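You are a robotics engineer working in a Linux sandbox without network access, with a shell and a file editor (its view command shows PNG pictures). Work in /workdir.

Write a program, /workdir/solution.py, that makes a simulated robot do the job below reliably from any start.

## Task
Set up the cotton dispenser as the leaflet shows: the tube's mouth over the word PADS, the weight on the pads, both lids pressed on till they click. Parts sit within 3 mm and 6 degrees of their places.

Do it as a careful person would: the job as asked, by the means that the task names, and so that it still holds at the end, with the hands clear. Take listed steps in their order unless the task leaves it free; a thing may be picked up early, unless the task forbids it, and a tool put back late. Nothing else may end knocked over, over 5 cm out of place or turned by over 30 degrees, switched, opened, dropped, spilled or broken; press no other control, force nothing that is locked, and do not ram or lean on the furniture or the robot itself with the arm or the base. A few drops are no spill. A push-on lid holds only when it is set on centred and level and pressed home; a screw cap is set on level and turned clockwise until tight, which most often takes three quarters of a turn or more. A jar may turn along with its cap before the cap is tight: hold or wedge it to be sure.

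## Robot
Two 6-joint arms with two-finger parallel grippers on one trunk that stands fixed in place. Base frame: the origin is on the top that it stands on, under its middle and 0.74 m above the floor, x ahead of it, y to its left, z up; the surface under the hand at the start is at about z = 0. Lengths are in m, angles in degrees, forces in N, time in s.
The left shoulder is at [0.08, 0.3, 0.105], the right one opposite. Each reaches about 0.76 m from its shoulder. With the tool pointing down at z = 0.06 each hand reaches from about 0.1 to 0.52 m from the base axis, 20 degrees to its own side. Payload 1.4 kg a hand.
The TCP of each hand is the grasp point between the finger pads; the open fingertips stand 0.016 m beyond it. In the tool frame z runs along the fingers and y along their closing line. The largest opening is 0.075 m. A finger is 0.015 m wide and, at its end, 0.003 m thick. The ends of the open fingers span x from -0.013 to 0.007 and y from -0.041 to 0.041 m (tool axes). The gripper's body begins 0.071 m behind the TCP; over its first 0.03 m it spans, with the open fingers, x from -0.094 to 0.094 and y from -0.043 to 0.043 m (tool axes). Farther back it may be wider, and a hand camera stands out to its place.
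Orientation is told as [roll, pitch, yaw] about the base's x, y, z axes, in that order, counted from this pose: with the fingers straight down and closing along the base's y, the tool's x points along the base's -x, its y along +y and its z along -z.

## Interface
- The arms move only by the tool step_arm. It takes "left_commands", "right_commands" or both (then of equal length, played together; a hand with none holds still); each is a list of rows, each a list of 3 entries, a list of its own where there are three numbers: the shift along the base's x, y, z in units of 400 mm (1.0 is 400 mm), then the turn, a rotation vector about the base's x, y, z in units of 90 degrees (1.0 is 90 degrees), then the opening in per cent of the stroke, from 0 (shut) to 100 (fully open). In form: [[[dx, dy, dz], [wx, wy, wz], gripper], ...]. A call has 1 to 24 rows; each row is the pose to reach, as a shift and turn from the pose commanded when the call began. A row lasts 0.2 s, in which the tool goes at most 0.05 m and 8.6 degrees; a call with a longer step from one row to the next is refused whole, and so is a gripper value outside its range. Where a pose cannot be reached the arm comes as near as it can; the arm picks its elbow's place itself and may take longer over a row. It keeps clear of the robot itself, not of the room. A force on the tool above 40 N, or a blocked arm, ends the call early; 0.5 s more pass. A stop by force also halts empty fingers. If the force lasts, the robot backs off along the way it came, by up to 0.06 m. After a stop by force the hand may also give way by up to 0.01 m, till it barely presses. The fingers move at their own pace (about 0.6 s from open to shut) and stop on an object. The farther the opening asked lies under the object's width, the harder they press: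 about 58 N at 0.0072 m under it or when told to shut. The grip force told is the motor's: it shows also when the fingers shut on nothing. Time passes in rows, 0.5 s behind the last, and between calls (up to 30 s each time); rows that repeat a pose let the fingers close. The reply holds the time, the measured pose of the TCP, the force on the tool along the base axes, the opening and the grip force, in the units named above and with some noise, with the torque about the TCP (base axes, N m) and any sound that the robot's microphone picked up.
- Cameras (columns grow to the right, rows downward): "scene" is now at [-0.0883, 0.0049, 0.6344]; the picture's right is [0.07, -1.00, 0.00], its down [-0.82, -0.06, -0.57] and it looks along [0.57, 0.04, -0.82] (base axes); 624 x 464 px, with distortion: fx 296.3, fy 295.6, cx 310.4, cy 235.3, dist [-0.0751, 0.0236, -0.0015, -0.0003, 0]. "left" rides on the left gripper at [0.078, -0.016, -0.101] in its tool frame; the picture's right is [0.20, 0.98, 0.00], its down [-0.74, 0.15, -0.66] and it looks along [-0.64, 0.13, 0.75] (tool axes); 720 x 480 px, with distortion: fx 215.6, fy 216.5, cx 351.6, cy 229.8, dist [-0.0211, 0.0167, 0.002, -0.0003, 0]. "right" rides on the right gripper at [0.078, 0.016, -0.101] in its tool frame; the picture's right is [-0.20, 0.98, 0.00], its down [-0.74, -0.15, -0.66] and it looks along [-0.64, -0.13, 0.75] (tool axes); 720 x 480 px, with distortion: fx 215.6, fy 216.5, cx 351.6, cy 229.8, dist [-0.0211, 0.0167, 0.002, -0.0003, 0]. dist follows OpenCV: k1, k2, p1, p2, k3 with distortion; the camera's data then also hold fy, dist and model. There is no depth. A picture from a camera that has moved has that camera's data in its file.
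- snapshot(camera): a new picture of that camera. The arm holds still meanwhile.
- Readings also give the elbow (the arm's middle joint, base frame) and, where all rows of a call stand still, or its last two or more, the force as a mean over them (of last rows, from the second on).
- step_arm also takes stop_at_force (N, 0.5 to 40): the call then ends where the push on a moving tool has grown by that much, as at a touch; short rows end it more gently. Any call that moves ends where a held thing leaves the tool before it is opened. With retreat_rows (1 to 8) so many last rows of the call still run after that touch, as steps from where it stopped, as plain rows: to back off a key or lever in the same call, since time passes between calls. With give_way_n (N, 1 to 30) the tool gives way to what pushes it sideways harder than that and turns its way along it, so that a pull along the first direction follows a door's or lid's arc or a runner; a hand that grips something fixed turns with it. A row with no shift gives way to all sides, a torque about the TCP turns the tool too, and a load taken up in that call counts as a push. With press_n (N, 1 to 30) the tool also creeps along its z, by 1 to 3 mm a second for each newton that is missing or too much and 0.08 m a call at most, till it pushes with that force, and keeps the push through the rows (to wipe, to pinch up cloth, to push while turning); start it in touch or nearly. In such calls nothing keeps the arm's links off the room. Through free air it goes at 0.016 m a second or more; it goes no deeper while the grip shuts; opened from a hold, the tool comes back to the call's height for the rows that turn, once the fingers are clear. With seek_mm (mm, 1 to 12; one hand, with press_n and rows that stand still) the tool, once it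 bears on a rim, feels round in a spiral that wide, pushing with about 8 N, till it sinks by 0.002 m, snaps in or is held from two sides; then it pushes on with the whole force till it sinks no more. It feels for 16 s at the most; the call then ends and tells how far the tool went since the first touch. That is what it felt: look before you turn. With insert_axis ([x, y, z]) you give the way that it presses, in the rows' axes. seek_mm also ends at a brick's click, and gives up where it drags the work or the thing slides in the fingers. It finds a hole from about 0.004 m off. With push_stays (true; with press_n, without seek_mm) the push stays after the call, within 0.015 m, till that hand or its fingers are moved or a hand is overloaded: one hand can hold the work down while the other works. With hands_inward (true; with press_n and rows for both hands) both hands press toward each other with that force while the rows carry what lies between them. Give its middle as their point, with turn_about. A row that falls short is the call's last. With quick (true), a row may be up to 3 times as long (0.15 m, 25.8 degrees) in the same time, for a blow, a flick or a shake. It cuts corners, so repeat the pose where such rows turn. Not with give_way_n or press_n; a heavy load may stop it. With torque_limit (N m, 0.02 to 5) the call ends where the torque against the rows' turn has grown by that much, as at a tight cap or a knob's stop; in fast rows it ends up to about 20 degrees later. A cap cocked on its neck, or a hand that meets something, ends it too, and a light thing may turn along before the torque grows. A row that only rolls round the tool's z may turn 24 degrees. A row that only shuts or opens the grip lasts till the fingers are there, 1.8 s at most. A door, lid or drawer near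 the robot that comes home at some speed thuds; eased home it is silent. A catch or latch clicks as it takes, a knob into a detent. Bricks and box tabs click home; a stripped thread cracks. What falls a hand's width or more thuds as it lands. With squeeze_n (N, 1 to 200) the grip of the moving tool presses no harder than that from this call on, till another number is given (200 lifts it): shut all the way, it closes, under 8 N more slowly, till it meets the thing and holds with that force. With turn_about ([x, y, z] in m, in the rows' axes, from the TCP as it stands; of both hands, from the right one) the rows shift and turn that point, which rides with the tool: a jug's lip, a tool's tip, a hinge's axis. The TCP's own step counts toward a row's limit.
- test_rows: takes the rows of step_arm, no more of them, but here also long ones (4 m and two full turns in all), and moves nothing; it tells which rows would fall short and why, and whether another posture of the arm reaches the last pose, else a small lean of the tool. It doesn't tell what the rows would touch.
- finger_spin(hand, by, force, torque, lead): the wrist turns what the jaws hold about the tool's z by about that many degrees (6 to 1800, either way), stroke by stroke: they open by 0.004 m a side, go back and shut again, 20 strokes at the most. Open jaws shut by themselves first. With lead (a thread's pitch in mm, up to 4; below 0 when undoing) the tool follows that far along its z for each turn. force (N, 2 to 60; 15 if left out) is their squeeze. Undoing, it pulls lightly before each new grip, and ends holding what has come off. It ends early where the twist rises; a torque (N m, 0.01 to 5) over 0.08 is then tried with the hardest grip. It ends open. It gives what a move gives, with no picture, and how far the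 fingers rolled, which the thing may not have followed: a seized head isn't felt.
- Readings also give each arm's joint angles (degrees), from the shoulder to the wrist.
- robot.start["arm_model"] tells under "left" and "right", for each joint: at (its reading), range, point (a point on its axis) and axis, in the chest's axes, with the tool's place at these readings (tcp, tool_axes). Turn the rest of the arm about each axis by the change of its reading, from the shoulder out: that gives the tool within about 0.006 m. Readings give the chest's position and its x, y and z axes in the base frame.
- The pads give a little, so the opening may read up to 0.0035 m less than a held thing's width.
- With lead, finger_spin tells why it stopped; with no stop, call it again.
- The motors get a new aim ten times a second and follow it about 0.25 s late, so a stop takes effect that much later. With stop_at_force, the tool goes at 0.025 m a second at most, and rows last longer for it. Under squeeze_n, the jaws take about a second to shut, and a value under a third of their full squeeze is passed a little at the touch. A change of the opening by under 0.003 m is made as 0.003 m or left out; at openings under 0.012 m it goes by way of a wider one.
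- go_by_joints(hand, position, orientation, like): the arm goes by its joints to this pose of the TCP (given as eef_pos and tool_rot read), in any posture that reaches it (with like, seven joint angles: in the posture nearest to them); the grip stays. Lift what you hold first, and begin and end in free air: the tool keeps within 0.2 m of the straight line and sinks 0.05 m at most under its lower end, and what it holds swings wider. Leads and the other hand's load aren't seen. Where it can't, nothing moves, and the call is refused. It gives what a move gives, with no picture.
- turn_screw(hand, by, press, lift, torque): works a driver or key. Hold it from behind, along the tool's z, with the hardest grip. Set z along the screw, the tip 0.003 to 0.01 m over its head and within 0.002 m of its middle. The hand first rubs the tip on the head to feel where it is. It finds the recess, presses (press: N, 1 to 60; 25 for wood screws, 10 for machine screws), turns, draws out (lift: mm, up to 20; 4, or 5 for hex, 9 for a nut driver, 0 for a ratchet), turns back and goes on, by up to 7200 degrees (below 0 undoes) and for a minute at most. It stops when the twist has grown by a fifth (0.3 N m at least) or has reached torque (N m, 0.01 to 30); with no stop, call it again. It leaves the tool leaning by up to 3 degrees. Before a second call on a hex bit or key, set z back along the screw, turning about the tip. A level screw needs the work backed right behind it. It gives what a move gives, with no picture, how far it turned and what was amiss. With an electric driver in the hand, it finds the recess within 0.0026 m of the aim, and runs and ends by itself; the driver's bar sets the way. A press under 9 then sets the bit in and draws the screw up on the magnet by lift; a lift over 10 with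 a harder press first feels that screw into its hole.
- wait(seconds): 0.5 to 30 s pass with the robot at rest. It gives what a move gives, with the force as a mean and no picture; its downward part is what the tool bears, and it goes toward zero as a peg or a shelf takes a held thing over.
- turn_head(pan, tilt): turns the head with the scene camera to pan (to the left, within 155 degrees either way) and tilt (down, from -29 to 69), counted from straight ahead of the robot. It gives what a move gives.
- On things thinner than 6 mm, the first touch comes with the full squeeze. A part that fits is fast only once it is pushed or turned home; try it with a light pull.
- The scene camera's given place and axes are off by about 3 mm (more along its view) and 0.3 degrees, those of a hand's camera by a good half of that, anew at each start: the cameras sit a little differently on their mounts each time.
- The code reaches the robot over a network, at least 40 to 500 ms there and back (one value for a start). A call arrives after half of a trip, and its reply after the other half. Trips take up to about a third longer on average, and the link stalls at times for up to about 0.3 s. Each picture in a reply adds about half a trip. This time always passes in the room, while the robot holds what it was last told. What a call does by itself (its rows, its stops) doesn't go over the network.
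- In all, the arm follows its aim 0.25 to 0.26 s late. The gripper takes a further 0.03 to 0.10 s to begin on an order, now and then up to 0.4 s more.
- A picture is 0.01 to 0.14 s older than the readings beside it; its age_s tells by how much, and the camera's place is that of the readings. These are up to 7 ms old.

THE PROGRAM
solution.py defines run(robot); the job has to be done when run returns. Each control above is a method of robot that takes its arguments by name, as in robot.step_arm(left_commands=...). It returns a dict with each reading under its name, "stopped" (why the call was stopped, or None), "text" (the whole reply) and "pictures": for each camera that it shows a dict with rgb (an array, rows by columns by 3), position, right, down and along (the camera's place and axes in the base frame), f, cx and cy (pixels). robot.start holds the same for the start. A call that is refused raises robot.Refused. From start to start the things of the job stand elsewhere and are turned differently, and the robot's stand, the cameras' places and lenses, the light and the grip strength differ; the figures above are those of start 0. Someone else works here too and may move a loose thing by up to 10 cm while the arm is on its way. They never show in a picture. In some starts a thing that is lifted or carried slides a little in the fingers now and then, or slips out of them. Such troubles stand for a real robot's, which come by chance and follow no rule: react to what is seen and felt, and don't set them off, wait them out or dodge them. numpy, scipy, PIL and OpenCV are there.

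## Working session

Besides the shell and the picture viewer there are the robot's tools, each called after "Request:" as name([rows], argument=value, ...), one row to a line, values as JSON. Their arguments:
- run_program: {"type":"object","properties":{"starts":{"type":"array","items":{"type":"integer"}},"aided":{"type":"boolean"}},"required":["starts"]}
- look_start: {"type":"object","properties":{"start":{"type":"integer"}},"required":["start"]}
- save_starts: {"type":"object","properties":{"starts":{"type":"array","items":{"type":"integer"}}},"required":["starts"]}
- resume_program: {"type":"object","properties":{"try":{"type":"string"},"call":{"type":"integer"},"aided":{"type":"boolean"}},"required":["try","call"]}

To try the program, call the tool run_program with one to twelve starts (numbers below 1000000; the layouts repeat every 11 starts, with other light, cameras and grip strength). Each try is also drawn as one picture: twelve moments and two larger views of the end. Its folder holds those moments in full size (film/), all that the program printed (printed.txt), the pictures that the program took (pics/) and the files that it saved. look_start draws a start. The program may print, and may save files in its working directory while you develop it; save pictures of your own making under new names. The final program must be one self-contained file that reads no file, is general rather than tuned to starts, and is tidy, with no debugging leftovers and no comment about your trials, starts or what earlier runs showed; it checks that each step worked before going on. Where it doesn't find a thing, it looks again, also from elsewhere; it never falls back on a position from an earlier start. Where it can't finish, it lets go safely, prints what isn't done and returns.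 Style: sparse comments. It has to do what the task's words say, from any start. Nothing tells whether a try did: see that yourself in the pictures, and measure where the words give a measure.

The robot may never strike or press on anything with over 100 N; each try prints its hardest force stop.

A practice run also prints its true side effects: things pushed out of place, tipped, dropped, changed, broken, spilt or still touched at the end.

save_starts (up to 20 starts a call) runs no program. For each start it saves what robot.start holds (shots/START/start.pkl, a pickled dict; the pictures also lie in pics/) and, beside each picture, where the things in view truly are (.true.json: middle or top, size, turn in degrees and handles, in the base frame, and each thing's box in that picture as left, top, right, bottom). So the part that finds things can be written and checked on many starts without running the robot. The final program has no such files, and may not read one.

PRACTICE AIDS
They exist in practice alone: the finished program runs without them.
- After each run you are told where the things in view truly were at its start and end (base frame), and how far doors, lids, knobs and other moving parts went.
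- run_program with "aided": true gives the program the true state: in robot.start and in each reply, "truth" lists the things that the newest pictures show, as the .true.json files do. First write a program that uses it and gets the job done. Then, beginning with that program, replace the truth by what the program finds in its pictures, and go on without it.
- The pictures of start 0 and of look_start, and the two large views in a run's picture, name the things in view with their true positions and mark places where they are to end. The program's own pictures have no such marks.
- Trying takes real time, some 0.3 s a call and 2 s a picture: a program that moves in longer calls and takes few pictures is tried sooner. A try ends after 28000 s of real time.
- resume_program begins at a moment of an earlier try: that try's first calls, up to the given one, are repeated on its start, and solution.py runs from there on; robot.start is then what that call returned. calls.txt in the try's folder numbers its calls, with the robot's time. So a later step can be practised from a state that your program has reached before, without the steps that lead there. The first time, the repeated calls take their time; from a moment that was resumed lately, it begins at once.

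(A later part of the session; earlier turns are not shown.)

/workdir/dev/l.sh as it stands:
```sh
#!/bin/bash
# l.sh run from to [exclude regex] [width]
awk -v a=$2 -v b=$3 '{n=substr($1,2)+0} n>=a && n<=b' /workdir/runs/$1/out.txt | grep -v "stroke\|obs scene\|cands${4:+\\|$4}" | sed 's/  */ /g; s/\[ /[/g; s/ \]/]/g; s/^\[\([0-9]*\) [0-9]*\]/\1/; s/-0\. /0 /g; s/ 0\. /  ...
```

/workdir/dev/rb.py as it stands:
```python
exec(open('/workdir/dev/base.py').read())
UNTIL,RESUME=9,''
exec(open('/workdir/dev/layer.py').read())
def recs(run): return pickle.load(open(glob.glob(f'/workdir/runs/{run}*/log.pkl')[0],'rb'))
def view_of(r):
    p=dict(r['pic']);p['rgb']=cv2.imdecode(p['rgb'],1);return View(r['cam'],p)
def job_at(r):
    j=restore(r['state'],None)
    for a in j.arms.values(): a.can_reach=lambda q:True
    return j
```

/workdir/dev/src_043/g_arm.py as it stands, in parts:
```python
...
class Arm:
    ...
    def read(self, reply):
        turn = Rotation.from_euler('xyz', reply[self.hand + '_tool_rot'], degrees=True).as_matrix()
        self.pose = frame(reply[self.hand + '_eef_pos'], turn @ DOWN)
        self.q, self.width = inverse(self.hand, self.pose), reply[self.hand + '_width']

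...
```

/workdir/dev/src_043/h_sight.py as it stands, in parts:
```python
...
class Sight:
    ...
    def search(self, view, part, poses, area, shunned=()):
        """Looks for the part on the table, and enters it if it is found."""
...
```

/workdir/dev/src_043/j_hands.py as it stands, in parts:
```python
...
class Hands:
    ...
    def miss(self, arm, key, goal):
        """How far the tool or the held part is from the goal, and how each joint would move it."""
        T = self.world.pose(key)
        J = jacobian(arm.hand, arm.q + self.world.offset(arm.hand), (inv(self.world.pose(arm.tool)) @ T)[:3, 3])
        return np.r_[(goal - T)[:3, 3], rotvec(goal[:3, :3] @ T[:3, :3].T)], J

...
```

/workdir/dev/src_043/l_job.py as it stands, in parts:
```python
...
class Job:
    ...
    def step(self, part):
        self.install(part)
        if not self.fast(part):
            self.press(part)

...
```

Request:
run_program(starts=[138,139,140,141,142,143,144,145,146,147,148])

```text
start 138: the program ran to its end; ended at 532 s after 296 calls; force stops 0; side effects: none; picture: runs/043_start138/film.png
truly, at the start (base frame, m): dispenser block middle [0.386, 0.102, 0.014], turned -98.0 degrees; pad tube middle [0.376, 0.277, 0.059], turned -47.0 degrees; cotton pad stack middle [0.339, 0.415, 0.033], turned -74.0 degrees; steel weight middle [0.177, 0.238, 0.012], turned -91.0 degrees; square bud jar middle [0.385, -0.144, 0.044], turned -80.0 degrees; cotton bud sheaf middle [0.416, -0.295, 0.037], turned -59.0 degrees; toner bottle middle [0.505, -0.193, 0.053], turned -54.0 degrees; round bamboo lid middle [0.232, 0.362, 0.014], turned -112.0 degrees; square bamboo lid middle [0.28, -0.154, 0.014], turned -54.0 degrees; wipe drawer middle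 [0.445, -0.372, 0.015], turned -89.0 degrees; wipe drawer middle [0.29, -0.37, 0.015], turned -92.0 degrees; wipe drawer middle [0.285, -0.46, 0.015], turned -88.0 degrees; green unit frame middle [0.388, -0.555, 0.059], turned -90.0 degrees; dispenser leaflet middle [0.581, 0.127, 0.133], turned -91.0 degrees; drawer unit leaflet middle [0.599, -0.645, 0.133], turned -90.0 degrees
truly, at the end (base frame, m): dispenser block middle [0.386, 0.102, 0.014], turned -98.0 degrees; pad tube middle [0.395, 0.163, 0.073], turned -99.0 degrees; cotton pad stack middle [0.396, 0.163, 0.065], turned -180.0 degrees; steel weight middle [0.394, 0.163, 0.109], turned -122.0 degrees; square bud jar middle [0.385, 0.096, 0.058], turned -8.0 degrees; cotton bud sheaf middle [0.385, 0.097, 0.056], turned 2.0 degrees; toner bottle middle [0.376, 0.037, 0.067], turned -100.0 degrees; round bamboo lid middle [0.395, 0.163, 0.139], turned 179.0 degrees; square bamboo lid middle [0.385, 0.096, 0.109], turned -8.0 degrees

start 139: the program ran to its end; ended at 583 s after 337 calls; force stops 0; side effects: none; picture: runs/043_start139/film.png
truly, at the start (base frame, m): dispenser block middle [0.26, 0.273, 0.014], turned -98.0 degrees; pad tube middle [0.423, 0.445, 0.059], turned -75.0 degrees; cotton pad stack middle [0.443, 0.526, 0.033], turned -89.0 degrees; steel weight middle [0.136, 0.383, 0.012], turned -62.0 degrees; square bud jar middle [0.377, 0.034, 0.044], turned -82.0 degrees; cotton bud sheaf middle [0.157, -0.078, 0.037], turned -119.0 degrees; toner bottle middle [0.365, -0.134, 0.053], turned -108.0 degrees; round bamboo lid middle [0.231, 0.459, 0.014], turned -114.0 degrees; square bamboo lid middle [0.12, 0.003, 0.014], turned -80.0 degrees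; wipe drawer middle [0.395, -0.222, 0.015], turned -89.0 degrees; green unit frame middle [0.338, -0.405, 0.059], turned -90.0 degrees; wipe drawer middle [0.235, -0.31, 0.015], turned -88.0 degrees; wipe drawer middle [0.24, -0.22, 0.015], turned -92.0 degrees; drawer unit leaflet middle [0.549, -0.495, 0.133], turned -90.0 degrees
truly, at the end (base frame, m): dispenser block middle [0.26, 0.273, 0.014], turned -98.0 degrees; pad tube middle [0.268, 0.335, 0.073], turned -97.0 degrees; cotton pad stack middle [0.266, 0.335, 0.065], turned -112.0 degrees; steel weight middle [0.267, 0.335, 0.109], turned -129.0 degrees; square bud jar middle [0.26, 0.268, 0.058], turned -7.0 degrees; cotton bud sheaf middle [0.26, 0.268, 0.056], turned -7.0 degrees; toner bottle middle [0.251, 0.207, 0.067], turned -97.0 degrees; round bamboo lid middle [0.268, 0.335, 0.139], turned -145.0 degrees; square bamboo lid middle [0.26, 0.268, 0.109], turned -7.0 degrees

start 140: the program ran to its end; ended at 817 s after 424 calls; force stops 0; side effects: none; picture: runs/043_start140/film.png
truly, at the start (base frame, m): dispenser block middle [0.297, 0.122, 0.014], turned -59.0 degrees; pad tube middle [0.36, 0.294, 0.059], turned -78.0 degrees; cotton pad stack middle [0.325, 0.404, 0.033], turned -63.0 degrees; steel weight middle [0.256, 0.283, 0.012], turned -93.0 degrees; square bud jar middle [0.472, -0.101, 0.044], turned -97.0 degrees; cotton bud sheaf middle [0.314, -0.282, 0.037], turned -113.0 degrees; toner bottle middle [0.454, -0.233, 0.053], turned -85.0 degrees; round bamboo lid middle [0.166, 0.307, 0.014], turned -82.0 degrees; square bamboo lid middle [0.333, -0.173, 0.014], turned -52.0 degrees; wipe drawer middle [0.445, -0.372, 0.015], turned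 -89.0 degrees; wipe drawer middle [0.29, -0.37, 0.015], turned -92.0 degrees; dispenser leaflet middle [0.556, 0.182, 0.133], turned -89.0 degrees; wipe drawer middle [0.285, -0.46, 0.015], turned -88.0 degrees; green unit frame middle [0.388, -0.555, 0.059], turned -90.0 degrees; drawer unit leaflet middle [0.599, -0.645, 0.133], turned -90.0 degrees
truly, at the end (base frame, m): dispenser block middle [0.297, 0.122, 0.014], turned -59.0 degrees; pad tube middle [0.265, 0.176, 0.073], turned -60.0 degrees; cotton pad stack middle [0.266, 0.175, 0.065], turned -165.0 degrees; steel weight middle [0.265, 0.175, 0.109], turned -131.0 degrees; square bud jar middle [0.299, 0.118, 0.058], turned -149.0 degrees; cotton bud sheaf middle [0.299, 0.117, 0.056], turned -30.0 degrees; toner bottle middle [0.33, 0.065, 0.067], turned -60.0 degrees; round bamboo lid middle [0.265, 0.176, 0.139], turned -164.0 degrees; square bamboo lid middle [0.299, 0.118, 0.109], turned -59.0 degrees
Setback: the right arm was stopped (stopped in row 10 (right hand): the held thing left the tool; the commanded pose is now the measured one).

start 141: the program ran to its end; ended at 550 s after 326 calls; force stops 0; side effects: none; picture: runs/043_start141/film.png
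truly, at the start (base frame, m): dispenser block middle [0.39, 0.106, 0.014], turned -81.0 degrees; pad tube middle [0.459, 0.312, 0.059], turned -51.0 degrees; cotton pad stack middle [0.269, 0.415, 0.033], turned -114.0 degrees; steel weight middle [0.206, 0.197, 0.012], turned -128.0 degrees; square bud jar middle [0.424, -0.131, 0.044], turned -115.0 degrees; cotton bud sheaf middle [0.198, -0.226, 0.037], turned -75.0 degrees; toner bottle middle [0.448, -0.254, 0.053], turned -84.0 degrees; round bamboo lid middle [0.162, 0.31, 0.014], turned -76.0 degrees; square bamboo lid middle [0.255, -0.121, 0.014], turned -101.0 degrees; wipe drawer middle [0.445, -0.372, 0.015], turned -89.0 degrees; wipe drawer middle [0.29, -0.37, 0.015], turned -92.0 degrees; wipe drawer middle [0.285, -0.46, 0.015], turned -88.0 degrees; green unit frame middle [0.388, -0.555, 0.059], turned -90.0 degrees; dispenser leaflet middle [0.594, 0.025, 0.133], turned -88.0 degrees; drawer unit leaflet middle [0.599, -0.645, 0.133], turned -90.0 degrees
truly, at the end (base frame, m): dispenser block middle [0.39, 0.106, 0.014], turned -81.0 degrees; pad tube middle [0.381, 0.166, 0.073], turned -82.0 degrees; cotton pad stack middle [0.381, 0.165, 0.065], turned 142.0 degrees; steel weight middle [0.381, 0.166, 0.109], turned -134.0 degrees; square bud jar middle [0.391, 0.1, 0.058], turned -81.0 degrees; cotton bud sheaf middle [0.391, 0.099, 0.056], turned 3.0 degrees; toner bottle middle [0.401, 0.04, 0.067], turned -83.0 degrees; round bamboo lid middle [0.381, 0.166, 0.139], turned -157.0 degrees; square bamboo lid middle [0.391, 0.1, 0.109], turned 10.0 degrees

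start 142: the program ran to its end; ended at 796 s after 435 calls; force stops 0; side effects: none; picture: runs/043_start142/film.png
truly, at the start (base frame, m): dispenser block middle [0.282, 0.125, 0.014], turned -93.0 degrees; pad tube middle [0.407, 0.309, 0.059], turned -85.0 degrees; cotton pad stack middle [0.415, 0.411, 0.033], turned -81.0 degrees; steel weight middle [0.205, 0.303, 0.012], turned -117.0 degrees; square bud jar middle [0.344, -0.14, 0.044], turned -95.0 degrees; cotton bud sheaf middle [0.145, -0.234, 0.037], turned -104.0 degrees; toner bottle middle [0.359, -0.217, 0.053], turned -65.0 degrees; round bamboo lid middle [0.217, 0.417, 0.014], turned -52.0 degrees; square bamboo lid middle [0.199, -0.135, 0.014], turned -54.0 degrees; wipe drawer middle [0.395, -0.322, 0.015], turned -89.0 degrees; wipe drawer middle [0.24, -0.32, 0.015], turned -92.0 degrees; wipe drawer middle [0.235, -0.41, 0.015], turned -88.0 degrees; green unit frame middle [0.338, -0.505, 0.059], turned -90.0 degrees; dispenser leaflet middle [0.525, 0.03, 0.133], turned -97.0 degrees; drawer unit leaflet middle [0.549, -0.595, 0.133], turned -90.0 degrees
truly, at the end (base frame, m): dispenser block middle [0.282, 0.125, 0.014], turned -93.0 degrees; pad tube middle [0.285, 0.187, 0.073], turned -93.0 degrees; cotton pad stack middle [0.287, 0.187, 0.065], turned -131.0 degrees; steel weight middle [0.286, 0.187, 0.109], turned 172.0 degrees; square bud jar middle [0.282, 0.12, 0.058], turned -3.0 degrees; cotton bud sheaf middle [0.282, 0.12, 0.056], turned -59.0 degrees; toner bottle middle [0.278, 0.059, 0.067], turned -94.0 degrees; round bamboo lid middle [0.285, 0.187, 0.139], turned -137.0 degrees; square bamboo lid middle [0.282, 0.12, 0.11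], turned -3.0 degrees
Setback: the left arm was stopped (stopped in row 6 (left hand): the held thing left the tool; the commanded pose is now the measured one).
Setback: no arm can bring the weight to its place.
Setback: the right arm was stopped (stopped in row 9 (right hand): the held thing left the tool; the commanded pose is now the measured one).

start 143: the program ran to its end; ended at 609 s after 324 calls; force stops 0; side effects: none; picture: runs/043_start143/film.png
truly, at the start (base frame, m): dispenser block middle [0.355, 0.114, 0.014], turned -121.0 degrees; pad tube middle [0.324, 0.285, 0.059], turned -24.0 degrees; cotton pad stack middle [0.234, 0.347, 0.033], turned -112.0 degrees; steel weight middle [0.168, 0.183, 0.012], turned -74.0 degrees; square bud jar middle [0.499, -0.148, 0.044], turned -88.0 degrees; cotton bud sheaf middle [0.426, -0.297, 0.037], turned -82.0 degrees; toner bottle middle [0.511, -0.257, 0.053], turned -64.0 degrees; round bamboo lid middle [0.158, 0.347, 0.014], turned -84.0 degrees; square bamboo lid middle [0.207, -0.197, 0.014], turned -89.0 degrees; wipe drawer middle [0.445, -0.372, 0.015], turned -89.0 degrees; wipe drawer middle [0.29, -0.37, 0.015], turned -92.0 degrees; wipe drawer middle [0.285, -0.46, 0.015], turned -88.0 degrees; dispenser leaflet middle [0.595, 0.116, 0.133], turned -93.0 degrees; green unit frame middle [0.388, -0.555, 0.059], turned -90.0 degrees; drawer unit leaflet middle [0.599, -0.645, 0.133], turned -90.0 degrees
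truly, at the end (base frame, m): dispenser block middle [0.355, 0.114, 0.014], turned -121.0 degrees; pad tube middle [0.386, 0.167, 0.073], turned -121.0 degrees; cotton pad stack middle [0.387, 0.166, 0.065], turned -166.0 degrees; steel weight middle [0.385, 0.166, 0.109], turned -76.0 degrees; square bud jar middle [0.352, 0.109, 0.058], turned -30.0 degrees; cotton bud sheaf middle [0.352, 0.11, 0.056], turned -26.0 degrees; toner bottle middle [0.32, 0.058, 0.067], turned -123.0 degrees; round bamboo lid middle [0.386, 0.167, 0.139], turned 169.0 degrees; square bamboo lid middle [0.352, 0.109, 0.109], turned -30.0 degrees

start 144: the program ran to its end; ended at 614 s after 326 calls; force stops 0; side effects: none; picture: runs/043_start144/film.png
truly, at the start (base frame, m): dispenser block middle [0.371, 0.115, 0.014], turned -105.0 degrees; pad tube middle [0.374, 0.288, 0.059], turned -59.0 degrees; cotton pad stack middle [0.482, 0.385, 0.033], turned -92.0 degrees; steel weight middle [0.252, 0.285, 0.012], turned -95.0 degrees; square bud jar middle [0.465, -0.215, 0.044], turned -93.0 degrees; cotton bud sheaf middle [0.341, -0.254, 0.037], turned -84.0 degrees; toner bottle middle [0.519, -0.291, 0.053], turned -71.0 degrees; round bamboo lid middle [0.244, 0.366, 0.014], turned -123.0 degrees; square bamboo lid middle [0.211, -0.216, 0.014], turned -116.0 degrees; wipe drawer middle [0.445, -0.372, 0.015], turned -89.0 degrees; wipe drawer middle [0.29, -0.37, 0.015], turned -92.0 degrees; wipe drawer middle [0.285, -0.46, 0.015], turned -88.0 degrees; green unit frame middle [0.388, -0.555, 0.059], turned -90.0 degrees; dispenser leaflet middle [0.58, 0.046, 0.133], turned -93.0 degrees; drawer unit leaflet middle [0.599, -0.645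, 0.133], turned -90.0 degrees
truly, at the end (base frame, m): dispenser block middle [0.371, 0.115, 0.014], turned -105.0 degrees; pad tube middle [0.387, 0.175, 0.073], turned -105.0 degrees; cotton pad stack middle [0.387, 0.173, 0.065], turned -128.0 degrees; steel weight middle [0.387, 0.175, 0.109], turned -123.0 degrees; square bud jar middle [0.369, 0.109, 0.058], turned -14.0 degrees; cotton bud sheaf middle [0.369, 0.11, 0.056], turned -38.0 degrees; toner bottle middle [0.355, 0.051, 0.067], turned -106.0 degrees; round bamboo lid middle [0.387, 0.175, 0.139], turned -175.0 degrees; square bamboo lid middle [0.369, 0.109, 0.109], turned -15.0 degrees
Setback: the left arm was stopped (stopped in row 8 (left hand): the held thing left the tool; the commanded pose is now the measured one).

start 145: the program ran to its end; ended at 686 s after 380 calls; force stops 0; side effects: none; picture: runs/043_start145/film.png
truly, at the start (base frame, m): dispenser block middle [0.321, 0.108, 0.014], turned -58.0 degrees; pad tube middle [0.284, 0.283, 0.059], turned -21.0 degrees; cotton pad stack middle [0.27, 0.399, 0.033], turned -83.0 degrees; steel weight middle [0.18, 0.232, 0.012], turned -78.0 degrees; square bud jar middle [0.403, -0.173, 0.044], turned -67.0 degrees; cotton bud sheaf middle [0.342, -0.294, 0.037], turned -120.0 degrees; toner bottle middle [0.454, -0.24, 0.053], turned -91.0 degrees; square bamboo lid middle [0.172, -0.106, 0.014], turned -106.0 degrees; wipe drawer middle [0.445, -0.372, 0.015], turned -89.0 degrees; wipe drawer middle [0.29, -0.37, 0.015], turned -92.0 degrees; wipe drawer middle [0.285, -0.46, 0.015], turned -88.0 degrees; green unit frame middle [0.388, -0.555, 0.059], turned -90.0 degrees; dispenser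 leaflet middle [0.582, 0.02, 0.133], turned -90.0 degrees; drawer unit leaflet middle [0.599, -0.645, 0.133], turned -90.0 degrees
truly, at the end (base frame, m): dispenser block middle [0.321, 0.108, 0.014], turned -58.0 degrees; pad tube middle [0.288, 0.161, 0.073], turned -58.0 degrees; cotton pad stack middle [0.289, 0.161, 0.065], turned -122.0 degrees; steel weight middle [0.289, 0.161, 0.109], turned -106.0 degrees; square bud jar middle [0.325, 0.102, 0.058], turned 33.0 degrees; cotton bud sheaf middle [0.325, 0.102, 0.056], turned -27.0 degrees; toner bottle middle [0.356, 0.052, 0.067], turned -58.0 degrees; round bamboo lid middle [0.288, 0.161, 0.139], turned 170.0 degrees; square bamboo lid middle [0.325, 0.102, 0.109], turned -57.0 degrees
Setback: the square lid is not where it was.
Setback: the right arm finds no free way.

start 146: the program ran to its end; ended at 724 s after 345 calls; force stops 0; side effects: none; picture: runs/043_start146/film.png
truly, at the start (base frame, m): dispenser block middle [0.342, 0.216, 0.014], turned -88.0 degrees; pad tube middle [0.39, 0.401, 0.059], turned -28.0 degrees; cotton pad stack middle [0.475, 0.393, 0.033], turned -104.0 degrees; steel weight middle [0.186, 0.322, 0.012], turned -54.0 degrees; square bud jar middle [0.358, -0.143, 0.044], turned -87.0 degrees; cotton bud sheaf middle [0.236, -0.147, 0.037], turned -112.0 degrees; toner bottle middle [0.483, -0.199, 0.053], turned -84.0 degrees; square bamboo lid middle [0.25, 0.011, 0.014], turned -84.0 degrees; wipe drawer middle [0.445, -0.272, 0.015], turned -89.0 degrees; wipe drawer middle [0.29, -0.27, 0.015], turned -92.0 degrees; wipe drawer middle [0.285, -0.36, 0.015], turned -88.0 degrees; green unit frame middle [0.388, -0.455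, 0.059], turned -90.0 degrees; dispenser leaflet middle [0.548, 0.113, 0.133], turned -85.0 degrees; drawer unit leaflet middle [0.599, -0.545, 0.133], turned -90.0 degrees
truly, at the end (base frame, m): dispenser block middle [0.342, 0.216, 0.014], turned -88.0 degrees; pad tube middle [0.341, 0.278, 0.073], turned -89.0 degrees; cotton pad stack middle [0.34, 0.279, 0.065], turned -171.0 degrees; steel weight middle [0.34, 0.279, 0.109], turned -105.0 degrees; square bud jar middle [0.342, 0.21, 0.058], turned -88.0 degrees; cotton bud sheaf middle [0.343, 0.209, 0.056], turned -119.0 degrees; toner bottle middle [0.343, 0.15, 0.067], turned -89.0 degrees; round bamboo lid middle [0.341, 0.278, 0.139], turned -158.0 degrees; square bamboo lid middle [0.342, 0.21, 0.109], turned 2.0 degrees
Setback: something holds the right arm back.

start 147: the program ran to its end; ended at 595 s after 305 calls; force stops 0; side effects: none; picture: runs/043_start147/film.png
truly, at the start (base frame, m): dispenser block middle [0.376, 0.125, 0.014], turned -66.0 degrees; pad tube middle [0.397, 0.295, 0.059], turned -47.0 degrees; cotton pad stack middle [0.335, 0.408, 0.033], turned -104.0 degrees; steel weight middle [0.178, 0.172, 0.012], turned -69.0 degrees; square bud jar middle [0.392, -0.145, 0.044], turned -131.0 degrees; cotton bud sheaf middle [0.263, -0.163, 0.037], turned -111.0 degrees; toner bottle middle [0.442, -0.278, 0.053], turned -95.0 degrees; round bamboo lid middle [0.252, 0.294, 0.014], turned -105.0 degrees; square bamboo lid middle [0.161, -0.125, 0.014], turned -91.0 degrees; wipe drawer middle [0.445, -0.372, 0.015], turned -89.0 degrees; wipe drawer middle [0.29, -0.37, 0.015], turned -92.0 degrees; wipe drawer middle [0.285, -0.46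, 0.015], turned -88.0 degrees; dispenser leaflet middle [0.587, 0.097, 0.133], turned -91.0 degrees; green unit frame middle [0.388, -0.555, 0.059], turned -90.0 degrees; drawer unit leaflet middle [0.599, -0.645, 0.133], turned -90.0 degrees
truly, at the end (base frame, m): dispenser block middle [0.376, 0.125, 0.014], turned -66.0 degrees; pad tube middle [0.35, 0.182, 0.073], turned -66.0 degrees; cotton pad stack middle [0.352, 0.182, 0.065], turned -134.0 degrees; steel weight middle [0.35, 0.183, 0.109], turned -60.0 degrees; square bud jar middle [0.379, 0.12, 0.058], turned -65.0 degrees; cotton bud sheaf middle [0.38, 0.121, 0.056], turned -64.0 degrees; toner bottle middle [0.403, 0.064, 0.067], turned -69.0 degrees; round bamboo lid middle [0.35, 0.182, 0.139], turned -139.0 degrees; square bamboo lid middle [0.379, 0.12, 0.109], turned 25.0 degrees
Setback: the round lid is not where it was.

start 148: the program ran to its end; ended at 580 s after 340 calls; force stops 0; side effects: none; picture: runs/043_start148/film.png
truly, at the start (base frame, m): dispenser block middle [0.335, 0.129, 0.014], turned -97.0 degrees; pad tube middle [0.359, 0.29, 0.059], turned -52.0 degrees; cotton pad stack middle [0.271, 0.336, 0.033], turned -90.0 degrees; steel weight middle [0.164, 0.279, 0.012], turned -51.0 degrees; square bud jar middle [0.344, -0.148, 0.044], turned -88.0 degrees; cotton bud sheaf middle [0.357, -0.246, 0.037], turned -96.0 degrees; toner bottle middle [0.441, -0.25, 0.053], turned -62.0 degrees; square bamboo lid middle [0.142, -0.063, 0.014], turned -90.0 degrees; wipe drawer middle [0.395, -0.372, 0.015], turned -89.0 degrees; wipe drawer middle [0.24, -0.37, 0.015], turned -92.0 degrees; wipe drawer middle [0.235, -0.46, 0.015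], turned -88.0 degrees; green unit frame middle [0.338, -0.555, 0.059], turned -90.0 degrees; dispenser leaflet middle [0.529, 0.033, 0.133], turned -93.0 degrees; drawer unit leaflet middle [0.549, -0.645, 0.133], turned -90.0 degrees
truly, at the end (base frame, m): dispenser block middle [0.335, 0.129, 0.014], turned -97.0 degrees; pad tube middle [0.342, 0.19, 0.073], turned -97.0 degrees; cotton pad stack middle [0.342, 0.191, 0.065], turned 168.0 degrees; steel weight middle [0.341, 0.19, 0.109], turned -118.0 degrees; square bud jar middle [0.334, 0.123, 0.058], turned -6.0 degrees; cotton bud sheaf middle [0.334, 0.122, 0.056], turned -41.0 degrees; toner bottle middle [0.326, 0.063, 0.067], turned -98.0 degrees; round bamboo lid middle [0.342, 0.19, 0.139], turned 169.0 degrees; square bamboo lid middle [0.334, 0.123, 0.109], turned -6.0 degrees
Setback: the pad stack is not where it was.
```

```bash
cd /workdir; ls runs/043_start146 runs/043_start146/film; cat runs/043_start146/printed.txt; wc -l runs/043_start146/calls.txt; head -c 900 runs/043_start146/calls.txt; echo; cat dev/u2.py dev/u4.py
```

```text
runs/043_start146:
calls.txt
film
film.png
pics
printed.txt
solution.py

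runs/043_start146/film:
00_0s.png
01_51s.png
02_82s.png
03_104s.png
04_150s.png
05_203s.png
06_273s.png
07_364s.png
08_478s.png
09_557s.png
10_651s.png
11_724s.png
Setback: something holds the right arm back.
345 runs/043_start146/calls.txt
1 4.9 s step_arm
2 9.7 s step_arm
3 10.0 s snapshot
4 35.2 s test_rows
5 39.9 s step_arm
6 40.2 s snapshot
7 41.4 s test_rows
8 44.1 s step_arm
9 44.5 s snapshot
10 45.5 s test_rows
11 50.6 s step_arm
12 51.1 s test_rows
13 56.5 s step_arm
14 56.9 s snapshot
15 58.0 s test_rows
16 62.2 s step_arm
17 62.5 s snapshot
18 63.5 s test_rows
19 67.6 s step_arm
20 68.0 s snapshot
21 71.0 s test_rows
22 75.9 s step_arm
23 76.2 s snapshot
24 81.9 s test_rows
25 84.2 s step_arm
26 84.6 s snapshot
27 85.9 s test_rows
28 90.6 s step_arm
29 91.0 s snapshot
30 91.9 s snapshot
31 92.9 s test_rows
32 98.6 s step_arm
33 99.0 s test_rows
34 103.7 s step_arm
35 104.1 s snapshot
36 107.3 s step_arm
37 107.7 s snapshot
38 110.2 s step_arm
39 112.5 s step_arm
40 113.8 s step_arm
41 116.9 s step_arm
42 117.4 s test_rows
43 122.5 s step_arm
44 122.8 s snapshot
45 125.6 s step_arm
46 127.7 s step_arm
47 129.7 s s
exec(open('/workdir/dev/base.py').read())
run=sys.argv[1];a,b=map(int,sys.argv[2:4])
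calls=[l.split() for l in open(f'/workdir/runs/{run}/calls.txt')]
files=sorted(glob.glob(f'/workdir/runs/{run}/pics/*.json'));files=[f for f in files if 'true' not in f and '/000_' not in f]
st=pickle.load(open('/workdir/shots/0/start.pkl','rb'));mount={}
for h in SIDES:
    T=frame(st[h+'_eef_pos'],Rotation.from_euler('xyz',st[h+'_tool_rot'],degrees=True).as_matrix()@DOWN);mount[h]=inv(T)@View(h,st['pictures'][h]).told
k=0;line=''
for c in calls:
    n=int(c[0])
    if c[3]=='snapshot':
        f=files[k];k+=1;p=json.load(open(f));cam=f.split('_')[-1][:-5]
        if a<=n<=b:
            s=''
            if cam!='scene':
                T=frame(p['position'],Rotation.from_matrix(np.c_[p['right'],p['down'],p['along']]).as_matrix())@inv(mount[cam]);s=f'{(T[:3,3]*1000).round()} q {(inverse(cam,T)/DEG).round()}'
            print(line,'|',n,c[1],f.split('/')[-1][:-5],s)
        line=''
    else: line+=c[3][0]
exec(open('/workdir/dev/rb.py').read())
R=recs(sys.argv[1]);h=sys.argv[2];lo,hi=map(int,sys.argv[3:5]);cmd=None
for r in R:
    if r['kind']=='pic':
        a=loads(r['state'])[h];cmd=a['command'];b=a['bias']
        if lo<=r['n']<=hi: print(r['n'],'drag',(a['drag']/DEG).round(1).tolist(),'bias',b/MM)
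    elif r['kind']=='step_arm' and h+'_commands' in r['kw'] and cmd is not None:
        P=np.array([frame(cmd[:3,3]+np.array(s)*.4,rot(np.array(w)*90*DEG)@cmd[:3,:3]) for s,w,_ in r['kw'][h+'_commands']])
        cmd=P[-1];rep=r['rep'];Q=inverse(h,P)/DEG
        q=inverse(h,frame(rep[h+'_eef_pos']+b,Rotation.from_euler('xyz',rep[h+'_tool_rot'],degrees=True).as_matrix()@DOWN))/DEG
        if lo<=r['n']<=hi: print(r['n'],len(P),'first',(Q[0]-q).round(1)[1:4],'led',(Q[-2]-q).round(1)[1:4],'rest',(Q[-1]-q).round(1),'q',q.round(1)[1:4],'told',rep[h+'_joint angles'][1:5],rep[h+'_force'])
```

View /workdir/runs/043_start146/film.png

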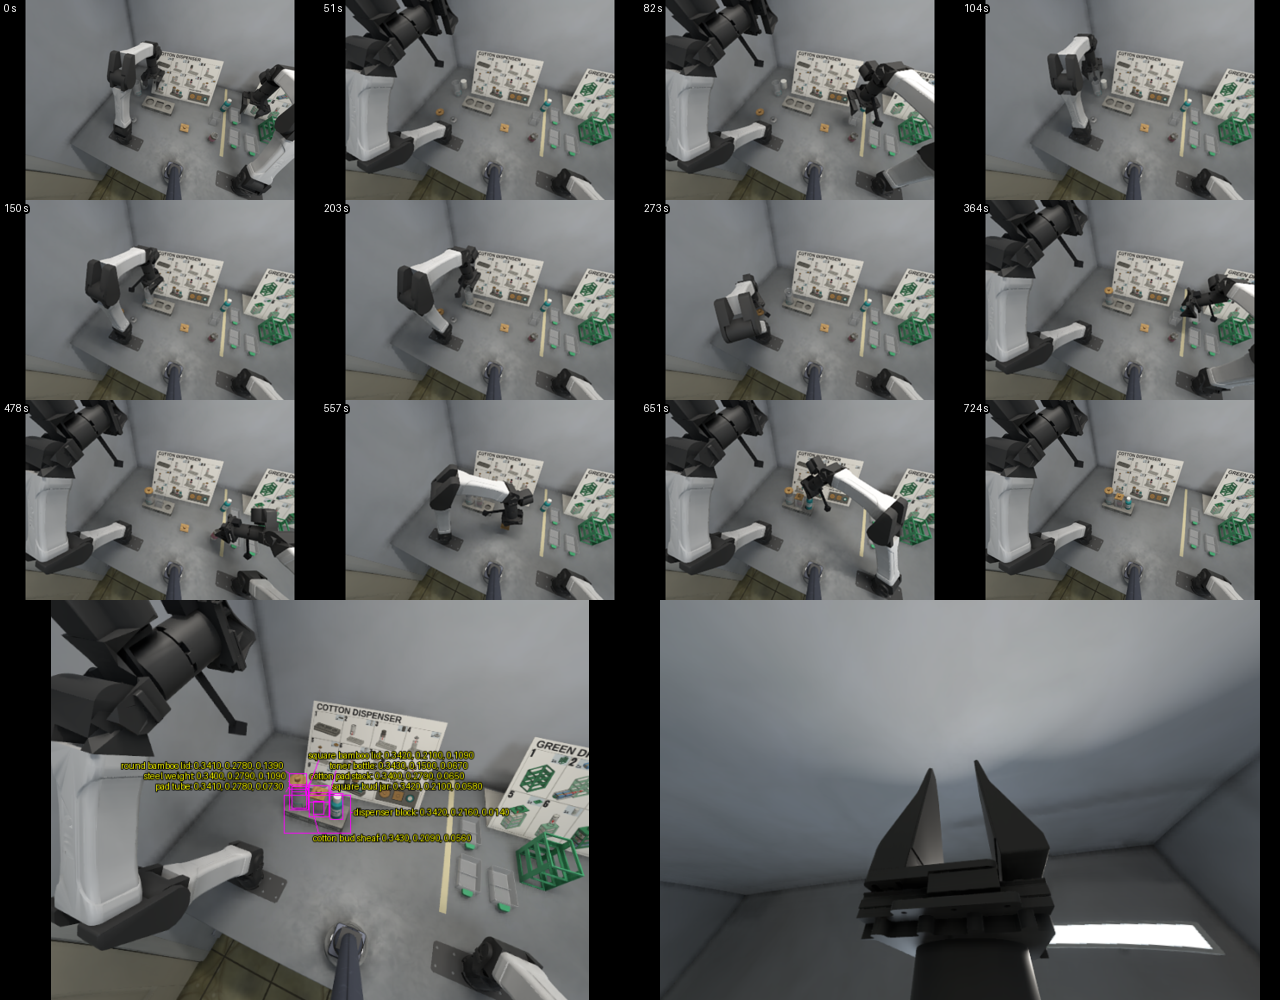

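```bash
cd /workdir && python dev/u2.py 043_start146 170 345 | sed 's/  */ /g'
```

```text
s | 170 369.2 203_right [ 365. -139. 92.] q [ 13. 6. 21. -40. 45. 82.]
sssstss | 178 386.5 212_right [339. 216. 128.] q [ 57. 47. -43. -44. 26. 30.]
ssssssss | 187 403.9 221_right [340. 218. 130.] q [ 57. 47. -43. -45. 25. 31.]
ssssssss | 196 421.5 231_right [341. 219. 131.] q [ 57. 47. -43. -45. 25. 31.]
s | 198 424.4 233_right [341. 219. 131.] q [ 57. 47. -43. -45. 25. 31.]
sss | 202 431.6 238_right [342. 221. 110.] q [ 57. 49. -43. -46. 25. 31.]
ssssstss | 211 452.5 248_scene 
sts | 215 463.3 252_right [ 238. -147. 121.] q [ 23. -43. 54. -55. 33. 36.]
s | 217 466.6 254_right [ 237. -146. 90.] q [ 24. -43. 61. -62. 32. 36.]
ssssstss | 226 485.8 264_right [336. 217. 205.] q [ 62. 38. -42. -48. 2. 4.]
sssss | 232 497.4 270_right [339. 213. 196.] q [ 61. 36. -37. -52. 2. 4.]
ssss | 237 508.8 276_right [338. 214. 140.] q [ 61. 35. -21. -66. 3. 4.]
ss | 240 513.7 279_right [339. 214. 140.] q [ 61. 35. -21. -65. 2. 4.]
ssss | 245 523.1 284_right [339. 215. 140.] q [ 61. 35. -21. -66. 1. 3.]
ss | 248 528.1 287_right [339. 214. 178.] q [ 61. 35. -30. -58. 1. 3.]
 | 249 528.8 288_scene 
ststs | 255 543.1 294_left [259. 26. 65.] q [-53. 11. 16. -41. -10. -29.]
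s | 257 546.5 296_left [257. 18. 38.] q [-54. 13. 20. -48. -10. -28.]
ssssstss | 266 567.0 306_left [340. 211. 145.] q [-18. -0. 9. -25. 6. 18.]
sssss | 272 578.5 312_left [341. 214. 138.] q [-18. -0. 11. -26. 7. 19.]
ssss | 277 587.7 318_left [342. 213. 127.] q [-19. 3. 11. -26. 7. 19.]
ss | 280 592.4 321_left [343. 213. 160.] q [-18. 3. 3. -18. 7. 19.]
sts | 284 598.7 325_left [338. 208. 156.] q [-19. 5. 1. -12. 13. 55.]
sssssss | 292 614.8 333_scene 
ststs | 298 628.0 339_right [ 490. -200. 156.] q [ 6. 22. -16. -29. 30. 58.]
s | 300 631.5 341_right [ 483. -199. 111.] q [ 6. 21. -5. -37. 31. 60.]
sssssstss | 310 652.8 352_right [336. 157. 162.] q [ 59. 37. -37. -37. 3. 8.]
sssssssss | 320 672.6 362_right [342. 159. 149.] q [ 58. 36. -33. -41. 3. 8.]
sssssssss | 330 692.3 373_right [341. 159. 152.] q [ 58. 36. -34. -41. 3. 8.]
ss | 333 697.5 376_right [340. 159. 151.] q [ 58. 36. -34. -41. 3. 8.]
sss | 337 705.1 380_right [341. 157. 134.] q [ 58. 35. -28. -45. 4. 8.]
ss | 340 710.3 383_right [342. 157. 176.] q [ 58. 37. -40. -36. 4. 8.]
```

```bash
cd /workdir && python dev/u2.py 043_start146 1 40 | sed 's/  */ /g'; python dev/u2.py 043_start146 150 172 | sed 's/  */ /g'; for d in runs/043_*; do echo $d $(awk '{printf "%s", ($4=="step_arm")?"s":($4=="snapshot")?"|":"t"}' $d/calls.txt | grep -o "|s\{8,\}|" | wc -l); done
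```

```text
ss | 3 10.0 004_scene 
ts | 6 40.2 008_left [309. 220. 175.] q [-18. -0. 3. -12. 1. 3.]
ts | 9 44.5 012_left [307. 249. 169.] q [-12. -4. 8. -14. -5. -24.]
tsts | 14 56.9 020_right [286. 123. 174.] q [ 62. 31. -35. -26. -1. -2.]
ts | 17 62.5 024_right [ 447. -204. 177.] q [ 14. 24. -28. -14. -1. -2.]
ts | 20 68.0 028_scene 
ts | 23 76.2 032_right [ 307. -117. 179.] q [ 36. 7. -6. -14. 0. -2.]
ts | 26 84.6 036_right [ 337. -151. 177.] q [ 29. 8. -7. -14. 3. 14.]
ts | 29 91.0 040_right [152. 217. 188.] q [ 81. 36. -42. -32. -2. 0.]
 | 30 91.9 041_scene 
tsts | 35 104.1 047_left [388. 402. 157.] q [ 16. 14. -10. -17. 6. 15.]
s | 37 107.7 050_left [387. 397. 112.] q [ 16. 14. 1. -27. 6. 16.]
sts | 152 325.0 183_left [334. 276. 187.] q [ -5. 1. -2. -10. 7. 26.]
ssssssss | 161 343.1 193_scene 
ststss | 168 365.8 201_right [ 363. -142. 133.] q [ 13. 4. 14. -30. 45. 81.]
s | 170 369.2 203_right [ 365. -139. 92.] q [ 13. 6. 21. -40. 45. 82.]
runs/043_start138 0
runs/043_start139 1
runs/043_start140 3
runs/043_start141 1
runs/043_start142 1
runs/043_start143 2
runs/043_start144 1
runs/043_start145 0
runs/043_start146 3
runs/043_start147 1
runs/043_start148 4
```

```bash
cd /workdir && grep -h -B3 "TROUBLE.*holds the" runs/0[34]*/out.txt | grep -v "TROUBLE step" | sed 's/  */ /g; s/\[ /[/g' | cut -c1-150 | head -50; grep -c "TROUBLE step.*holds the" runs/0[34]*/out.txt | grep -v ":0"
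```

```text
(no output)
```

```bash
cd /workdir && cat > dev/w2.py <<'E'
import glob,re,sys,numpy as np
rows=[]
for d in sorted(glob.glob('/workdir/runs/%s_*/out.txt'%sys.argv[1])):
    for l in open(d):
        m=re.search(r'follow (\w+) to \[(.*?)\] miss \[(.*?)\] mm \[(.*?)\]',l)
        if m: rows.append([float(x) for g in m.groups()[1:] for x in g.split()])
R=np.array(rows);q=R[:,:6];miss=np.abs(R[:,6:12]).max(1);mm=np.linalg.norm(R[:,12:],axis=1)
for lo,hi in ((-90,-55),(-55,-45),(-45,-35),(-35,-20),(-20,0),(0,90)):
    s=(q[:,2]>=lo)&(q[:,2]<hi)
    if s.any(): print(lo,hi,s.sum(),'joint',np.percentile(miss[s],[50,90,99,100]).round(1),'mm',np.percentile(mm[s],[50,90,99,100]).round(1))
E
python dev/w2.py '04[02]'; python dev/w2.py '03[456]'
```

```text
-90 -55 8 joint [1.5 2.2 2.4 2.4] mm [4.8 7.1 9.  9.2]
-55 -45 16 joint [0.8 1.5 2.  2.1] mm [4.4 8.2 8.4 8.4]
-45 -35 67 joint [0.6 1.2 1.7 2. ] mm [3.4 5.3 7.2 7.6]
-35 -20 155 joint [0.5 1.  1.4 1.5] mm [2.4 5.8 7.1 8. ]
-20 0 381 joint [0.5 1.2 2.3 3. ] mm [ 2.6  5.3  8.7 10.1]
0 90 518 joint [0.4 0.8 1.2 1.8] mm [ 1.6  3.7  7.  12.9]
-90 -55 23 joint [1.4 1.9 2.9 3.2] mm [ 4.8 10.8 13.6 14.3]
-55 -45 63 joint [0.9 1.5 2.5 3.1] mm [ 3.2  5.9 10.1 11.2]
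-45 -35 229 joint [0.6 1.1 1.6 2.3] mm [ 2.9  6.5  9.3 11.7]
-35 -20 474 joint [0.5 1.  1.6 3. ] mm [ 2.7  5.2  9.3 13. ]
-20 0 1214 joint [0.6 1.3 2.5 3.2] mm [ 2.7  5.5  9.1 13.9]
0 90 1766 joint [0.4 0.8 1.3 2.1] mm [ 1.8  3.8  7.  13.3]
```

```bash
cd /workdir && cat > dev/w3.py <<'E'
import glob,re,sys,os
n=0
for d in sorted(glob.glob('/workdir/runs/%s_*'%sys.argv[1])):
    if not os.path.exists(d+'/out.txt'): continue
    t=open(d+'/out.txt').read();n+=1
    done=bool(re.search(r'== insert toner.*== true in block',t,re.S)) and 'Not done' not in open(d+'/printed.txt').read()
    cur=None;ev=[];pend=None
    for l in t.split('\n'):
        m=re.search(r'== (pick|insert|set_down) ([a-z]+)',l)
        if m: cur=m.group(2)
        if '!! step_arm' in l and 'left the tool' in l: pend=cur;ev.append('DROP '+cur)
        m=re.search(r'!! moved (\w+).*?\] (\[.*?\]) tilt (\d+)',l)
        if m and pend==m.group(1): ev.append(m.group(2).replace(' ','')+' t'+m.group(3));pend=None
    if ev or not done: print(d[14:].replace('start',''),'ok' if done else 'FAIL',' '.join(ev)[:150])
print(n)
E
python dev/w3.py '0[34][0-6]'
```

```text
030_49 ok DROP weight DROP weight
032_65 FAIL DROP toner
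033_74 FAIL 
033_75 ok DROP tube
034_86 FAIL DROP tube DROP weight
035_84 FAIL DROP jar
036_106 FAIL 
036_107 ok DROP weight DROP jar
036_98 FAIL 
041_122 FAIL 
041_126 FAIL 
042_128 ok DROP toner
042_136 ok DROP jar
85
```

```bash
cd /workdir && for r in 032_start65 033_start74 034_start86 035_start84 036_start106 036_start98; do echo "== $r"; cut -c1-110 runs/$r/printed.txt | uniq -c | head -8; grep "!!" runs/$r/out.txt | grep -v "snap\|width" | head -4 | cut -c1-170; tail -2 runs/$r/out.txt | cut -c1-150; done; grep -l "left the tool" runs/0[34]*/printed.txt | wc -l; ls -d runs/0[34]* | wc -l
```

```text
== 032_start65
      3 Setback: the bud sheaf does not show between the fingers.
      1 Setback: the right arm was stopped (stopped in row 5 (right hand): the held thing left the tool; the commanded
[376 667] !! step_arm ['stopped in row 5 (right hand): the held thing left the tool; the commanded pose is now the measured one']
[383 678] == recover None real 1201s
[385 680] END real 1203s
== 033_start74
      4 Setback: the round lid did not click.
      1 Not done: round lid, jar, bud sheaf, square lid, toner.
[248 435]    follow left to [ -0. -39.  -7. -50.  -0.   0.] miss [-0.1  -0.65  0.77  0.47 -0.5   0.16] mm [-2.1 -1.9 -4.7] F [ 0.3  2.5 -3.8]
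[248 435] END real 668s
== 034_start86
      1 Setback: the left arm was stopped (stopped in row 10 (left hand): the held thing left the tool; the commanded 
      1 Setback: the left arm was stopped (stopped in row 6 (left hand): the held thing left the tool; the commanded p
      4 Setback: no arm can bring the weight to its place.
      1 Not done: weight, round lid, jar, bud sheaf, square lid, toner.
[55 143] !! step_arm ['stopped in row 10 (left hand): the held thing left the tool; the commanded pose is now the measured one']
[184 404] !! step_arm ['stopped in row 6 (left hand): the held thing left the tool; the commanded pose is now the measured one']
[216 464]    follow left to [ -0. -38.  -9. -50.   1.  -0.] miss [-0.39  0.05 -0.65  0.39  0.98 -0.12] mm [-2.   1.4  2.3] F [-0.4 -3.3  1.1]
[216 464] END real 695s
== 035_start84
      1 Setback: the left arm does not get close enough.
      1 Setback: the right arm was stopped (stopped in row 14 (right hand): the held thing left the tool; the commande
      1 Setback: the left arm finds no free way.
      7 Setback: no arm reaches the place.
      1 Not done: jar, bud sheaf, square lid, toner.
[99 213] !! step_arm ["left hand out of reach, approached as far as the arm can: row 3 (row 3: the arm would meet the robot's body; short by 0.006 m and 1.0 degrees)"]
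[101 215] !! step_arm ["left hand out of reach, approached as far as the arm can: row 3 (row 3: the arm would meet the robot's body; short by 0.005 m and 1.0 degrees)"]
[103 218] !! step_arm ["left hand out of reach, approached as far as the arm can: row 3 (row 3: the arm would meet the robot's body; short by 0.005 m and 1.0 degrees)"]
[212 405] !! step_arm ['stopped in row 14 (right hand): the held thing left the tool; the commanded pose is now the measured one']
[339 724] TROUBLE recover no arm reaches the place
[339 724] END real 1028s
== 036_start106
      1 Setback: practice drop.
      2 Setback: no arm can bring the tube to its place.
      1 Setback: the fingers did not close on the tube.
      2 Setback: no arm can bring the tube to its place.
      2 Setback: the tube is not where it was.
      2 Setback: no arm can bring the tube to its place.
[98 249] !! DROPPED tube from [379. 406.  78.]
[300 1082] !! moved jar [0.377, 0.034, 0.044] [0.386, 0.051, 0.044] tilt 0 yaw -82.0 -85.0
[300 1082] !! step_arm ['heard: thud, thud']
[568 2189] CAP
[568 2189] END real 3602s
== 036_start98
      1 Setback: practice drop.
      1 Setback: the jar is nowhere to be seen.
      4 Setback: no arm can bring the jar to its place.
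      1 Not done: jar, bud sheaf, square lid, toner.
[168 361] !! DROPPED jar from [262.  26.  94.]
[359 1175]    follow left to [  1. -38.  -9. -49.  -1.   0.] miss [ 1.32  0.46 -0.6   0.55 -1.3   0.35] mm [ 0.9  1.2 -0.1] F [-0.3  0.2  1. ]
[359 1175] END real 2040s
12
114
```

```bash
cd /workdir && cat dev/r86.py; echo ----; cat dev/r84.py; echo ----; cat dev/r84b.py; ls runs/034_start86; dev/l.sh 034_start86 176 216 "follow" 150 | head -50
```

```text
exec(open('/workdir/dev/rb.py').read())
R=[r for r in recs('034_start86') if r['kind']=='pic']
D.out=sys.stdout
for r in R:
    if r['n'] in (192,):
        j=job_at(r);D.truth=loads(r['truth']);D.pic=D.n=r['n'];j.world.forget(WEIGHT) if WEIGHT in j.world.value else 0
        print(D.truth[WEIGHT], j.scout.lost.get(WEIGHT), j.planner.wall, j.planner.tape)
        v=j.sight.prepare(view_of(r))
        j.sight.candidates(v,WEIGHT,stances(WEIGHT),j.planner.table())
        j.sight.candidates(v,WEIGHT,stances(WEIGHT)+fallen_stances(WEIGHT,True),j.planner.table())
        im=np.clip(v.rgb[...,::-1]*120/v.level,0,255).astype(np.uint8);im[v.covered>0,2]=im[v.covered>0,2]//2+90
        back=inv(j.world.pose('scene'))
        cv2.circle(im,v.project(apply(back,np.array(D.truth[WEIGHT]['centre']))).astype(int).tolist(),22,(0,255,0))
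        cv2.circle(im,v.project(apply(back,np.array([.082,.488,.01]))).astype(int).tolist(),22,(0,0,255))
        cv2.imwrite('v/a.png',cv2.resize(im,None,fx=1.6,fy=1.6,interpolation=cv2.INTER_CUBIC))
----
exec(open('/workdir/dev/rb.py').read())
R={r['n']:r for r in recs('035_start84') if r['kind']=='pic'}
j=job_at(R[307]);v=j.sight.prepare(view_of(R[307]));j.scout.sees(v,JAR)
p=j.planner.next_move(JAR);print(p.cost,p.arm.hand,p.turn/DEG,p.spot[:3,3])
j=restore(open('/workdir/runs/035_start84/ck_325.pkl','rb').read(),None);a=j.arms['left']
def cr(q):
    rows=a.rows(forward('left',q))['left_commands'];print((np.array([r[1] for r in rows])*90).round()[-4:].tolist(),(q[-1]/DEG).round());return True
a.can_reach=cr
j.planner.route(a,j.world.aim('left',raised(p.spot@upright(0,0,0,p.turn),.025)@inv(j.world.value[JAR])))
try: print(j.planner.rest_for(a,JAR))
except Trouble as t: print(t)
----
exec(open('/workdir/dev/rb.py').read())
R={r['n']:r for r in recs('035_start84') if r['kind']=='pic'}
for half,z0,z1 in ((24,0,88),(23.4,.5,87.5),(23,1,87.5),(22.6,1.5,87)):
  JAR.fallen=Shape(5,proof=.42).box(half,z0,z1);print(half)
  for n,sx in ((245,-1),(252,-1),(254,-1),(274,1),(281,1),(283,1)):
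    r=R[n];j=job_at(r);v=j.sight.prepare(view_of(r));t=loads(r['truth'])[JAR]
    T=upright(t['centre'][0]+.003,t['centre'][1]+.002,0,sx*90*DEG)@JAR.leaning(90*DEG);FITS.clear()
    ok=j.sight.enter(v,JAR,T);M=j.world.relative(v.name,JAR)[0]
    print('  ',n,ok,'q%.2f s%.0f'%(FITS[-1].quality,FITS[-1].strain),((j.world.middle(JAR)-t['centre'])/MM).round(1),'axis',j.world.pose(JAR)[0,2].round(),'right end %.1f wrong end %.1f'%(v.support(JAR.shape,M),v.support(JAR.shape,M@end_for_end(JAR))))
calls.txt
ck_146.pkl
ck_172.pkl
ck_184.pkl
ck_190.pkl
ck_195.pkl
ck_200.pkl
ck_201.pkl
ck_203.pkl
ck_204.pkl
ck_206.pkl
ck_211.pkl
ck_43.pkl
ck_55.pkl
ck_62.pkl
film
film.png
log.pkl
out.txt
pics
printed.txt
solution.py
177 obs left block True q0.78 s1 n105 d [-0.2 0 -0.6 0.1 0.1 -0.1] err [-4.3 -1.5 0.2] -0.5
177 obs left weight True q0.87 s0 n57 q0.87 s0 n57 d [0.3 0.1 0.2 0 0.1 -0.1] err [-4.8 -0.6 -0.6] 0.0
179 obs left block True q0.77 s0 n80 d [-0.1 -0.3 -0.1 0 0. -0.1] err [-4.3 -1.5 0.2] -0.5
179 obs left weight True q0.82 s2 n51 q0.82 s2 n51 d [-0.5 0.1 0.6 0 0. -0.] err [-4.8 -0.6 -0.5] 0.0
180 trim [1.8 -1.08 -6.19 -0.97 -1.67 -0.15] -> [0.17 -0.5 -6.61 -0.88 -1.31 0.28]
181 bow 2.51 push 0 moved [-0.01 2.25 -0.07 0.06 0.04 0.01] F [1. -2.5 -2.6]
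181 lower rest [0.17 0.46 0.75 0.8 1.16 -0.24]
183 grip (0, 40) width 12.7 34.2
184 !! step_arm ['stopped in row 6 (left hand): the held thing left the tool; the commanded pose is now the measured one']
184 !! width 0.0127 0.0 43.3
184 TROUBLE pick the left arm was stopped (stopped in row 6 (left hand): the held thing left the tool; the commanded pose is now the measured one)
184 TROUBLE step the left arm was stopped (stopped in row 6 (left hand): the held thing left the tool; the commanded pose is now the measured one)
184 == recover None real 636s
187 grip (0.075,) width 75.0 0.1
190 == step weight real 643s
192 search scene weight True 9.1s err [75.3 280.7 1.7] -0.0
192 grip (0.075,) width 75.0 0.1
195 obs left block None d [0. 0 0. 0 0. 0.] err [-4.1 -1.4 0.1] -0.5
195 obs left toner None d [0. 0 0. 0 0. 0.] err [-3.9 -3.1 -0.1] -4.0
195 obs left bud sheaf None d [0. 0 0. 0 0. 0.] err [-4.6 -2.8 -0.5] -0.0
195 obs left round lid None d [0. 0 0. 0 0. 0.] err [-4.3 1. -0.2] 0.0
195 obs left square lid None d [0. 0 0. 0 0. 0.] err [-4.7 -2. 0.] -0.1
195 obs left jar None d [0. 0 0. 0 0. 0.] err [-4.8 -1.6 0.1] 0.6
195 obs left weight True q0.58 s2 n20 q0.57 s1 n20 d [0.6 -1.7 -0.9 0.1 0 1.4] err [76.4 279.9 1.6] -0.0
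195 TROUBLE step no arm can bring the weight to its place
195 == recover None real 665s
200 == step weight real 671s
201 TROUBLE step no arm can bring the weight to its place
201 == recover None real 674s
203 == step weight real 675s
204 TROUBLE step no arm can bring the weight to its place
204 == recover None real 678s
206 == step weight real 679s
207 search scene weight True 1.1s err [-28.6 280.8 1.8] -0.0
207 grip (0.075,) width 75.0 0.0
211 obs left block None d [0. 0 0. 0 0. 0.] err [-4. -1.4 0.2] -0.5
211 obs left toner None d [0. 0 0. 0 0. 0.] err [-3.8 -3.1 -0.1] -4.0
211 obs left bud sheaf None d [0. 0 0. 0 0. 0.] err [-4.6 -2.7 -0.5] 0.0
211 obs left round lid None d [0. 0 0. 0 0. 0.] err [-4. 1.3 -0.2] 0.0
211 obs left square lid None d [0. 0 0. 0 0. 0.] err [-4.6 -1.9 0.] -0.1
211 obs left jar None d [0. 0 0. 0 0. 0.] err [-4.7 -1.6 0.1] 0.6
211 obs left weight True q0.38 s1 n20 q0.66 s6 n20 d [1.9 -5.3 -0.5 0 0 8.5] err [-25.7 276.2 1.7] -0.0
211 TROUBLE step no arm can bring the weight to its place
211 == recover None real 689s
216 END real 695s
```

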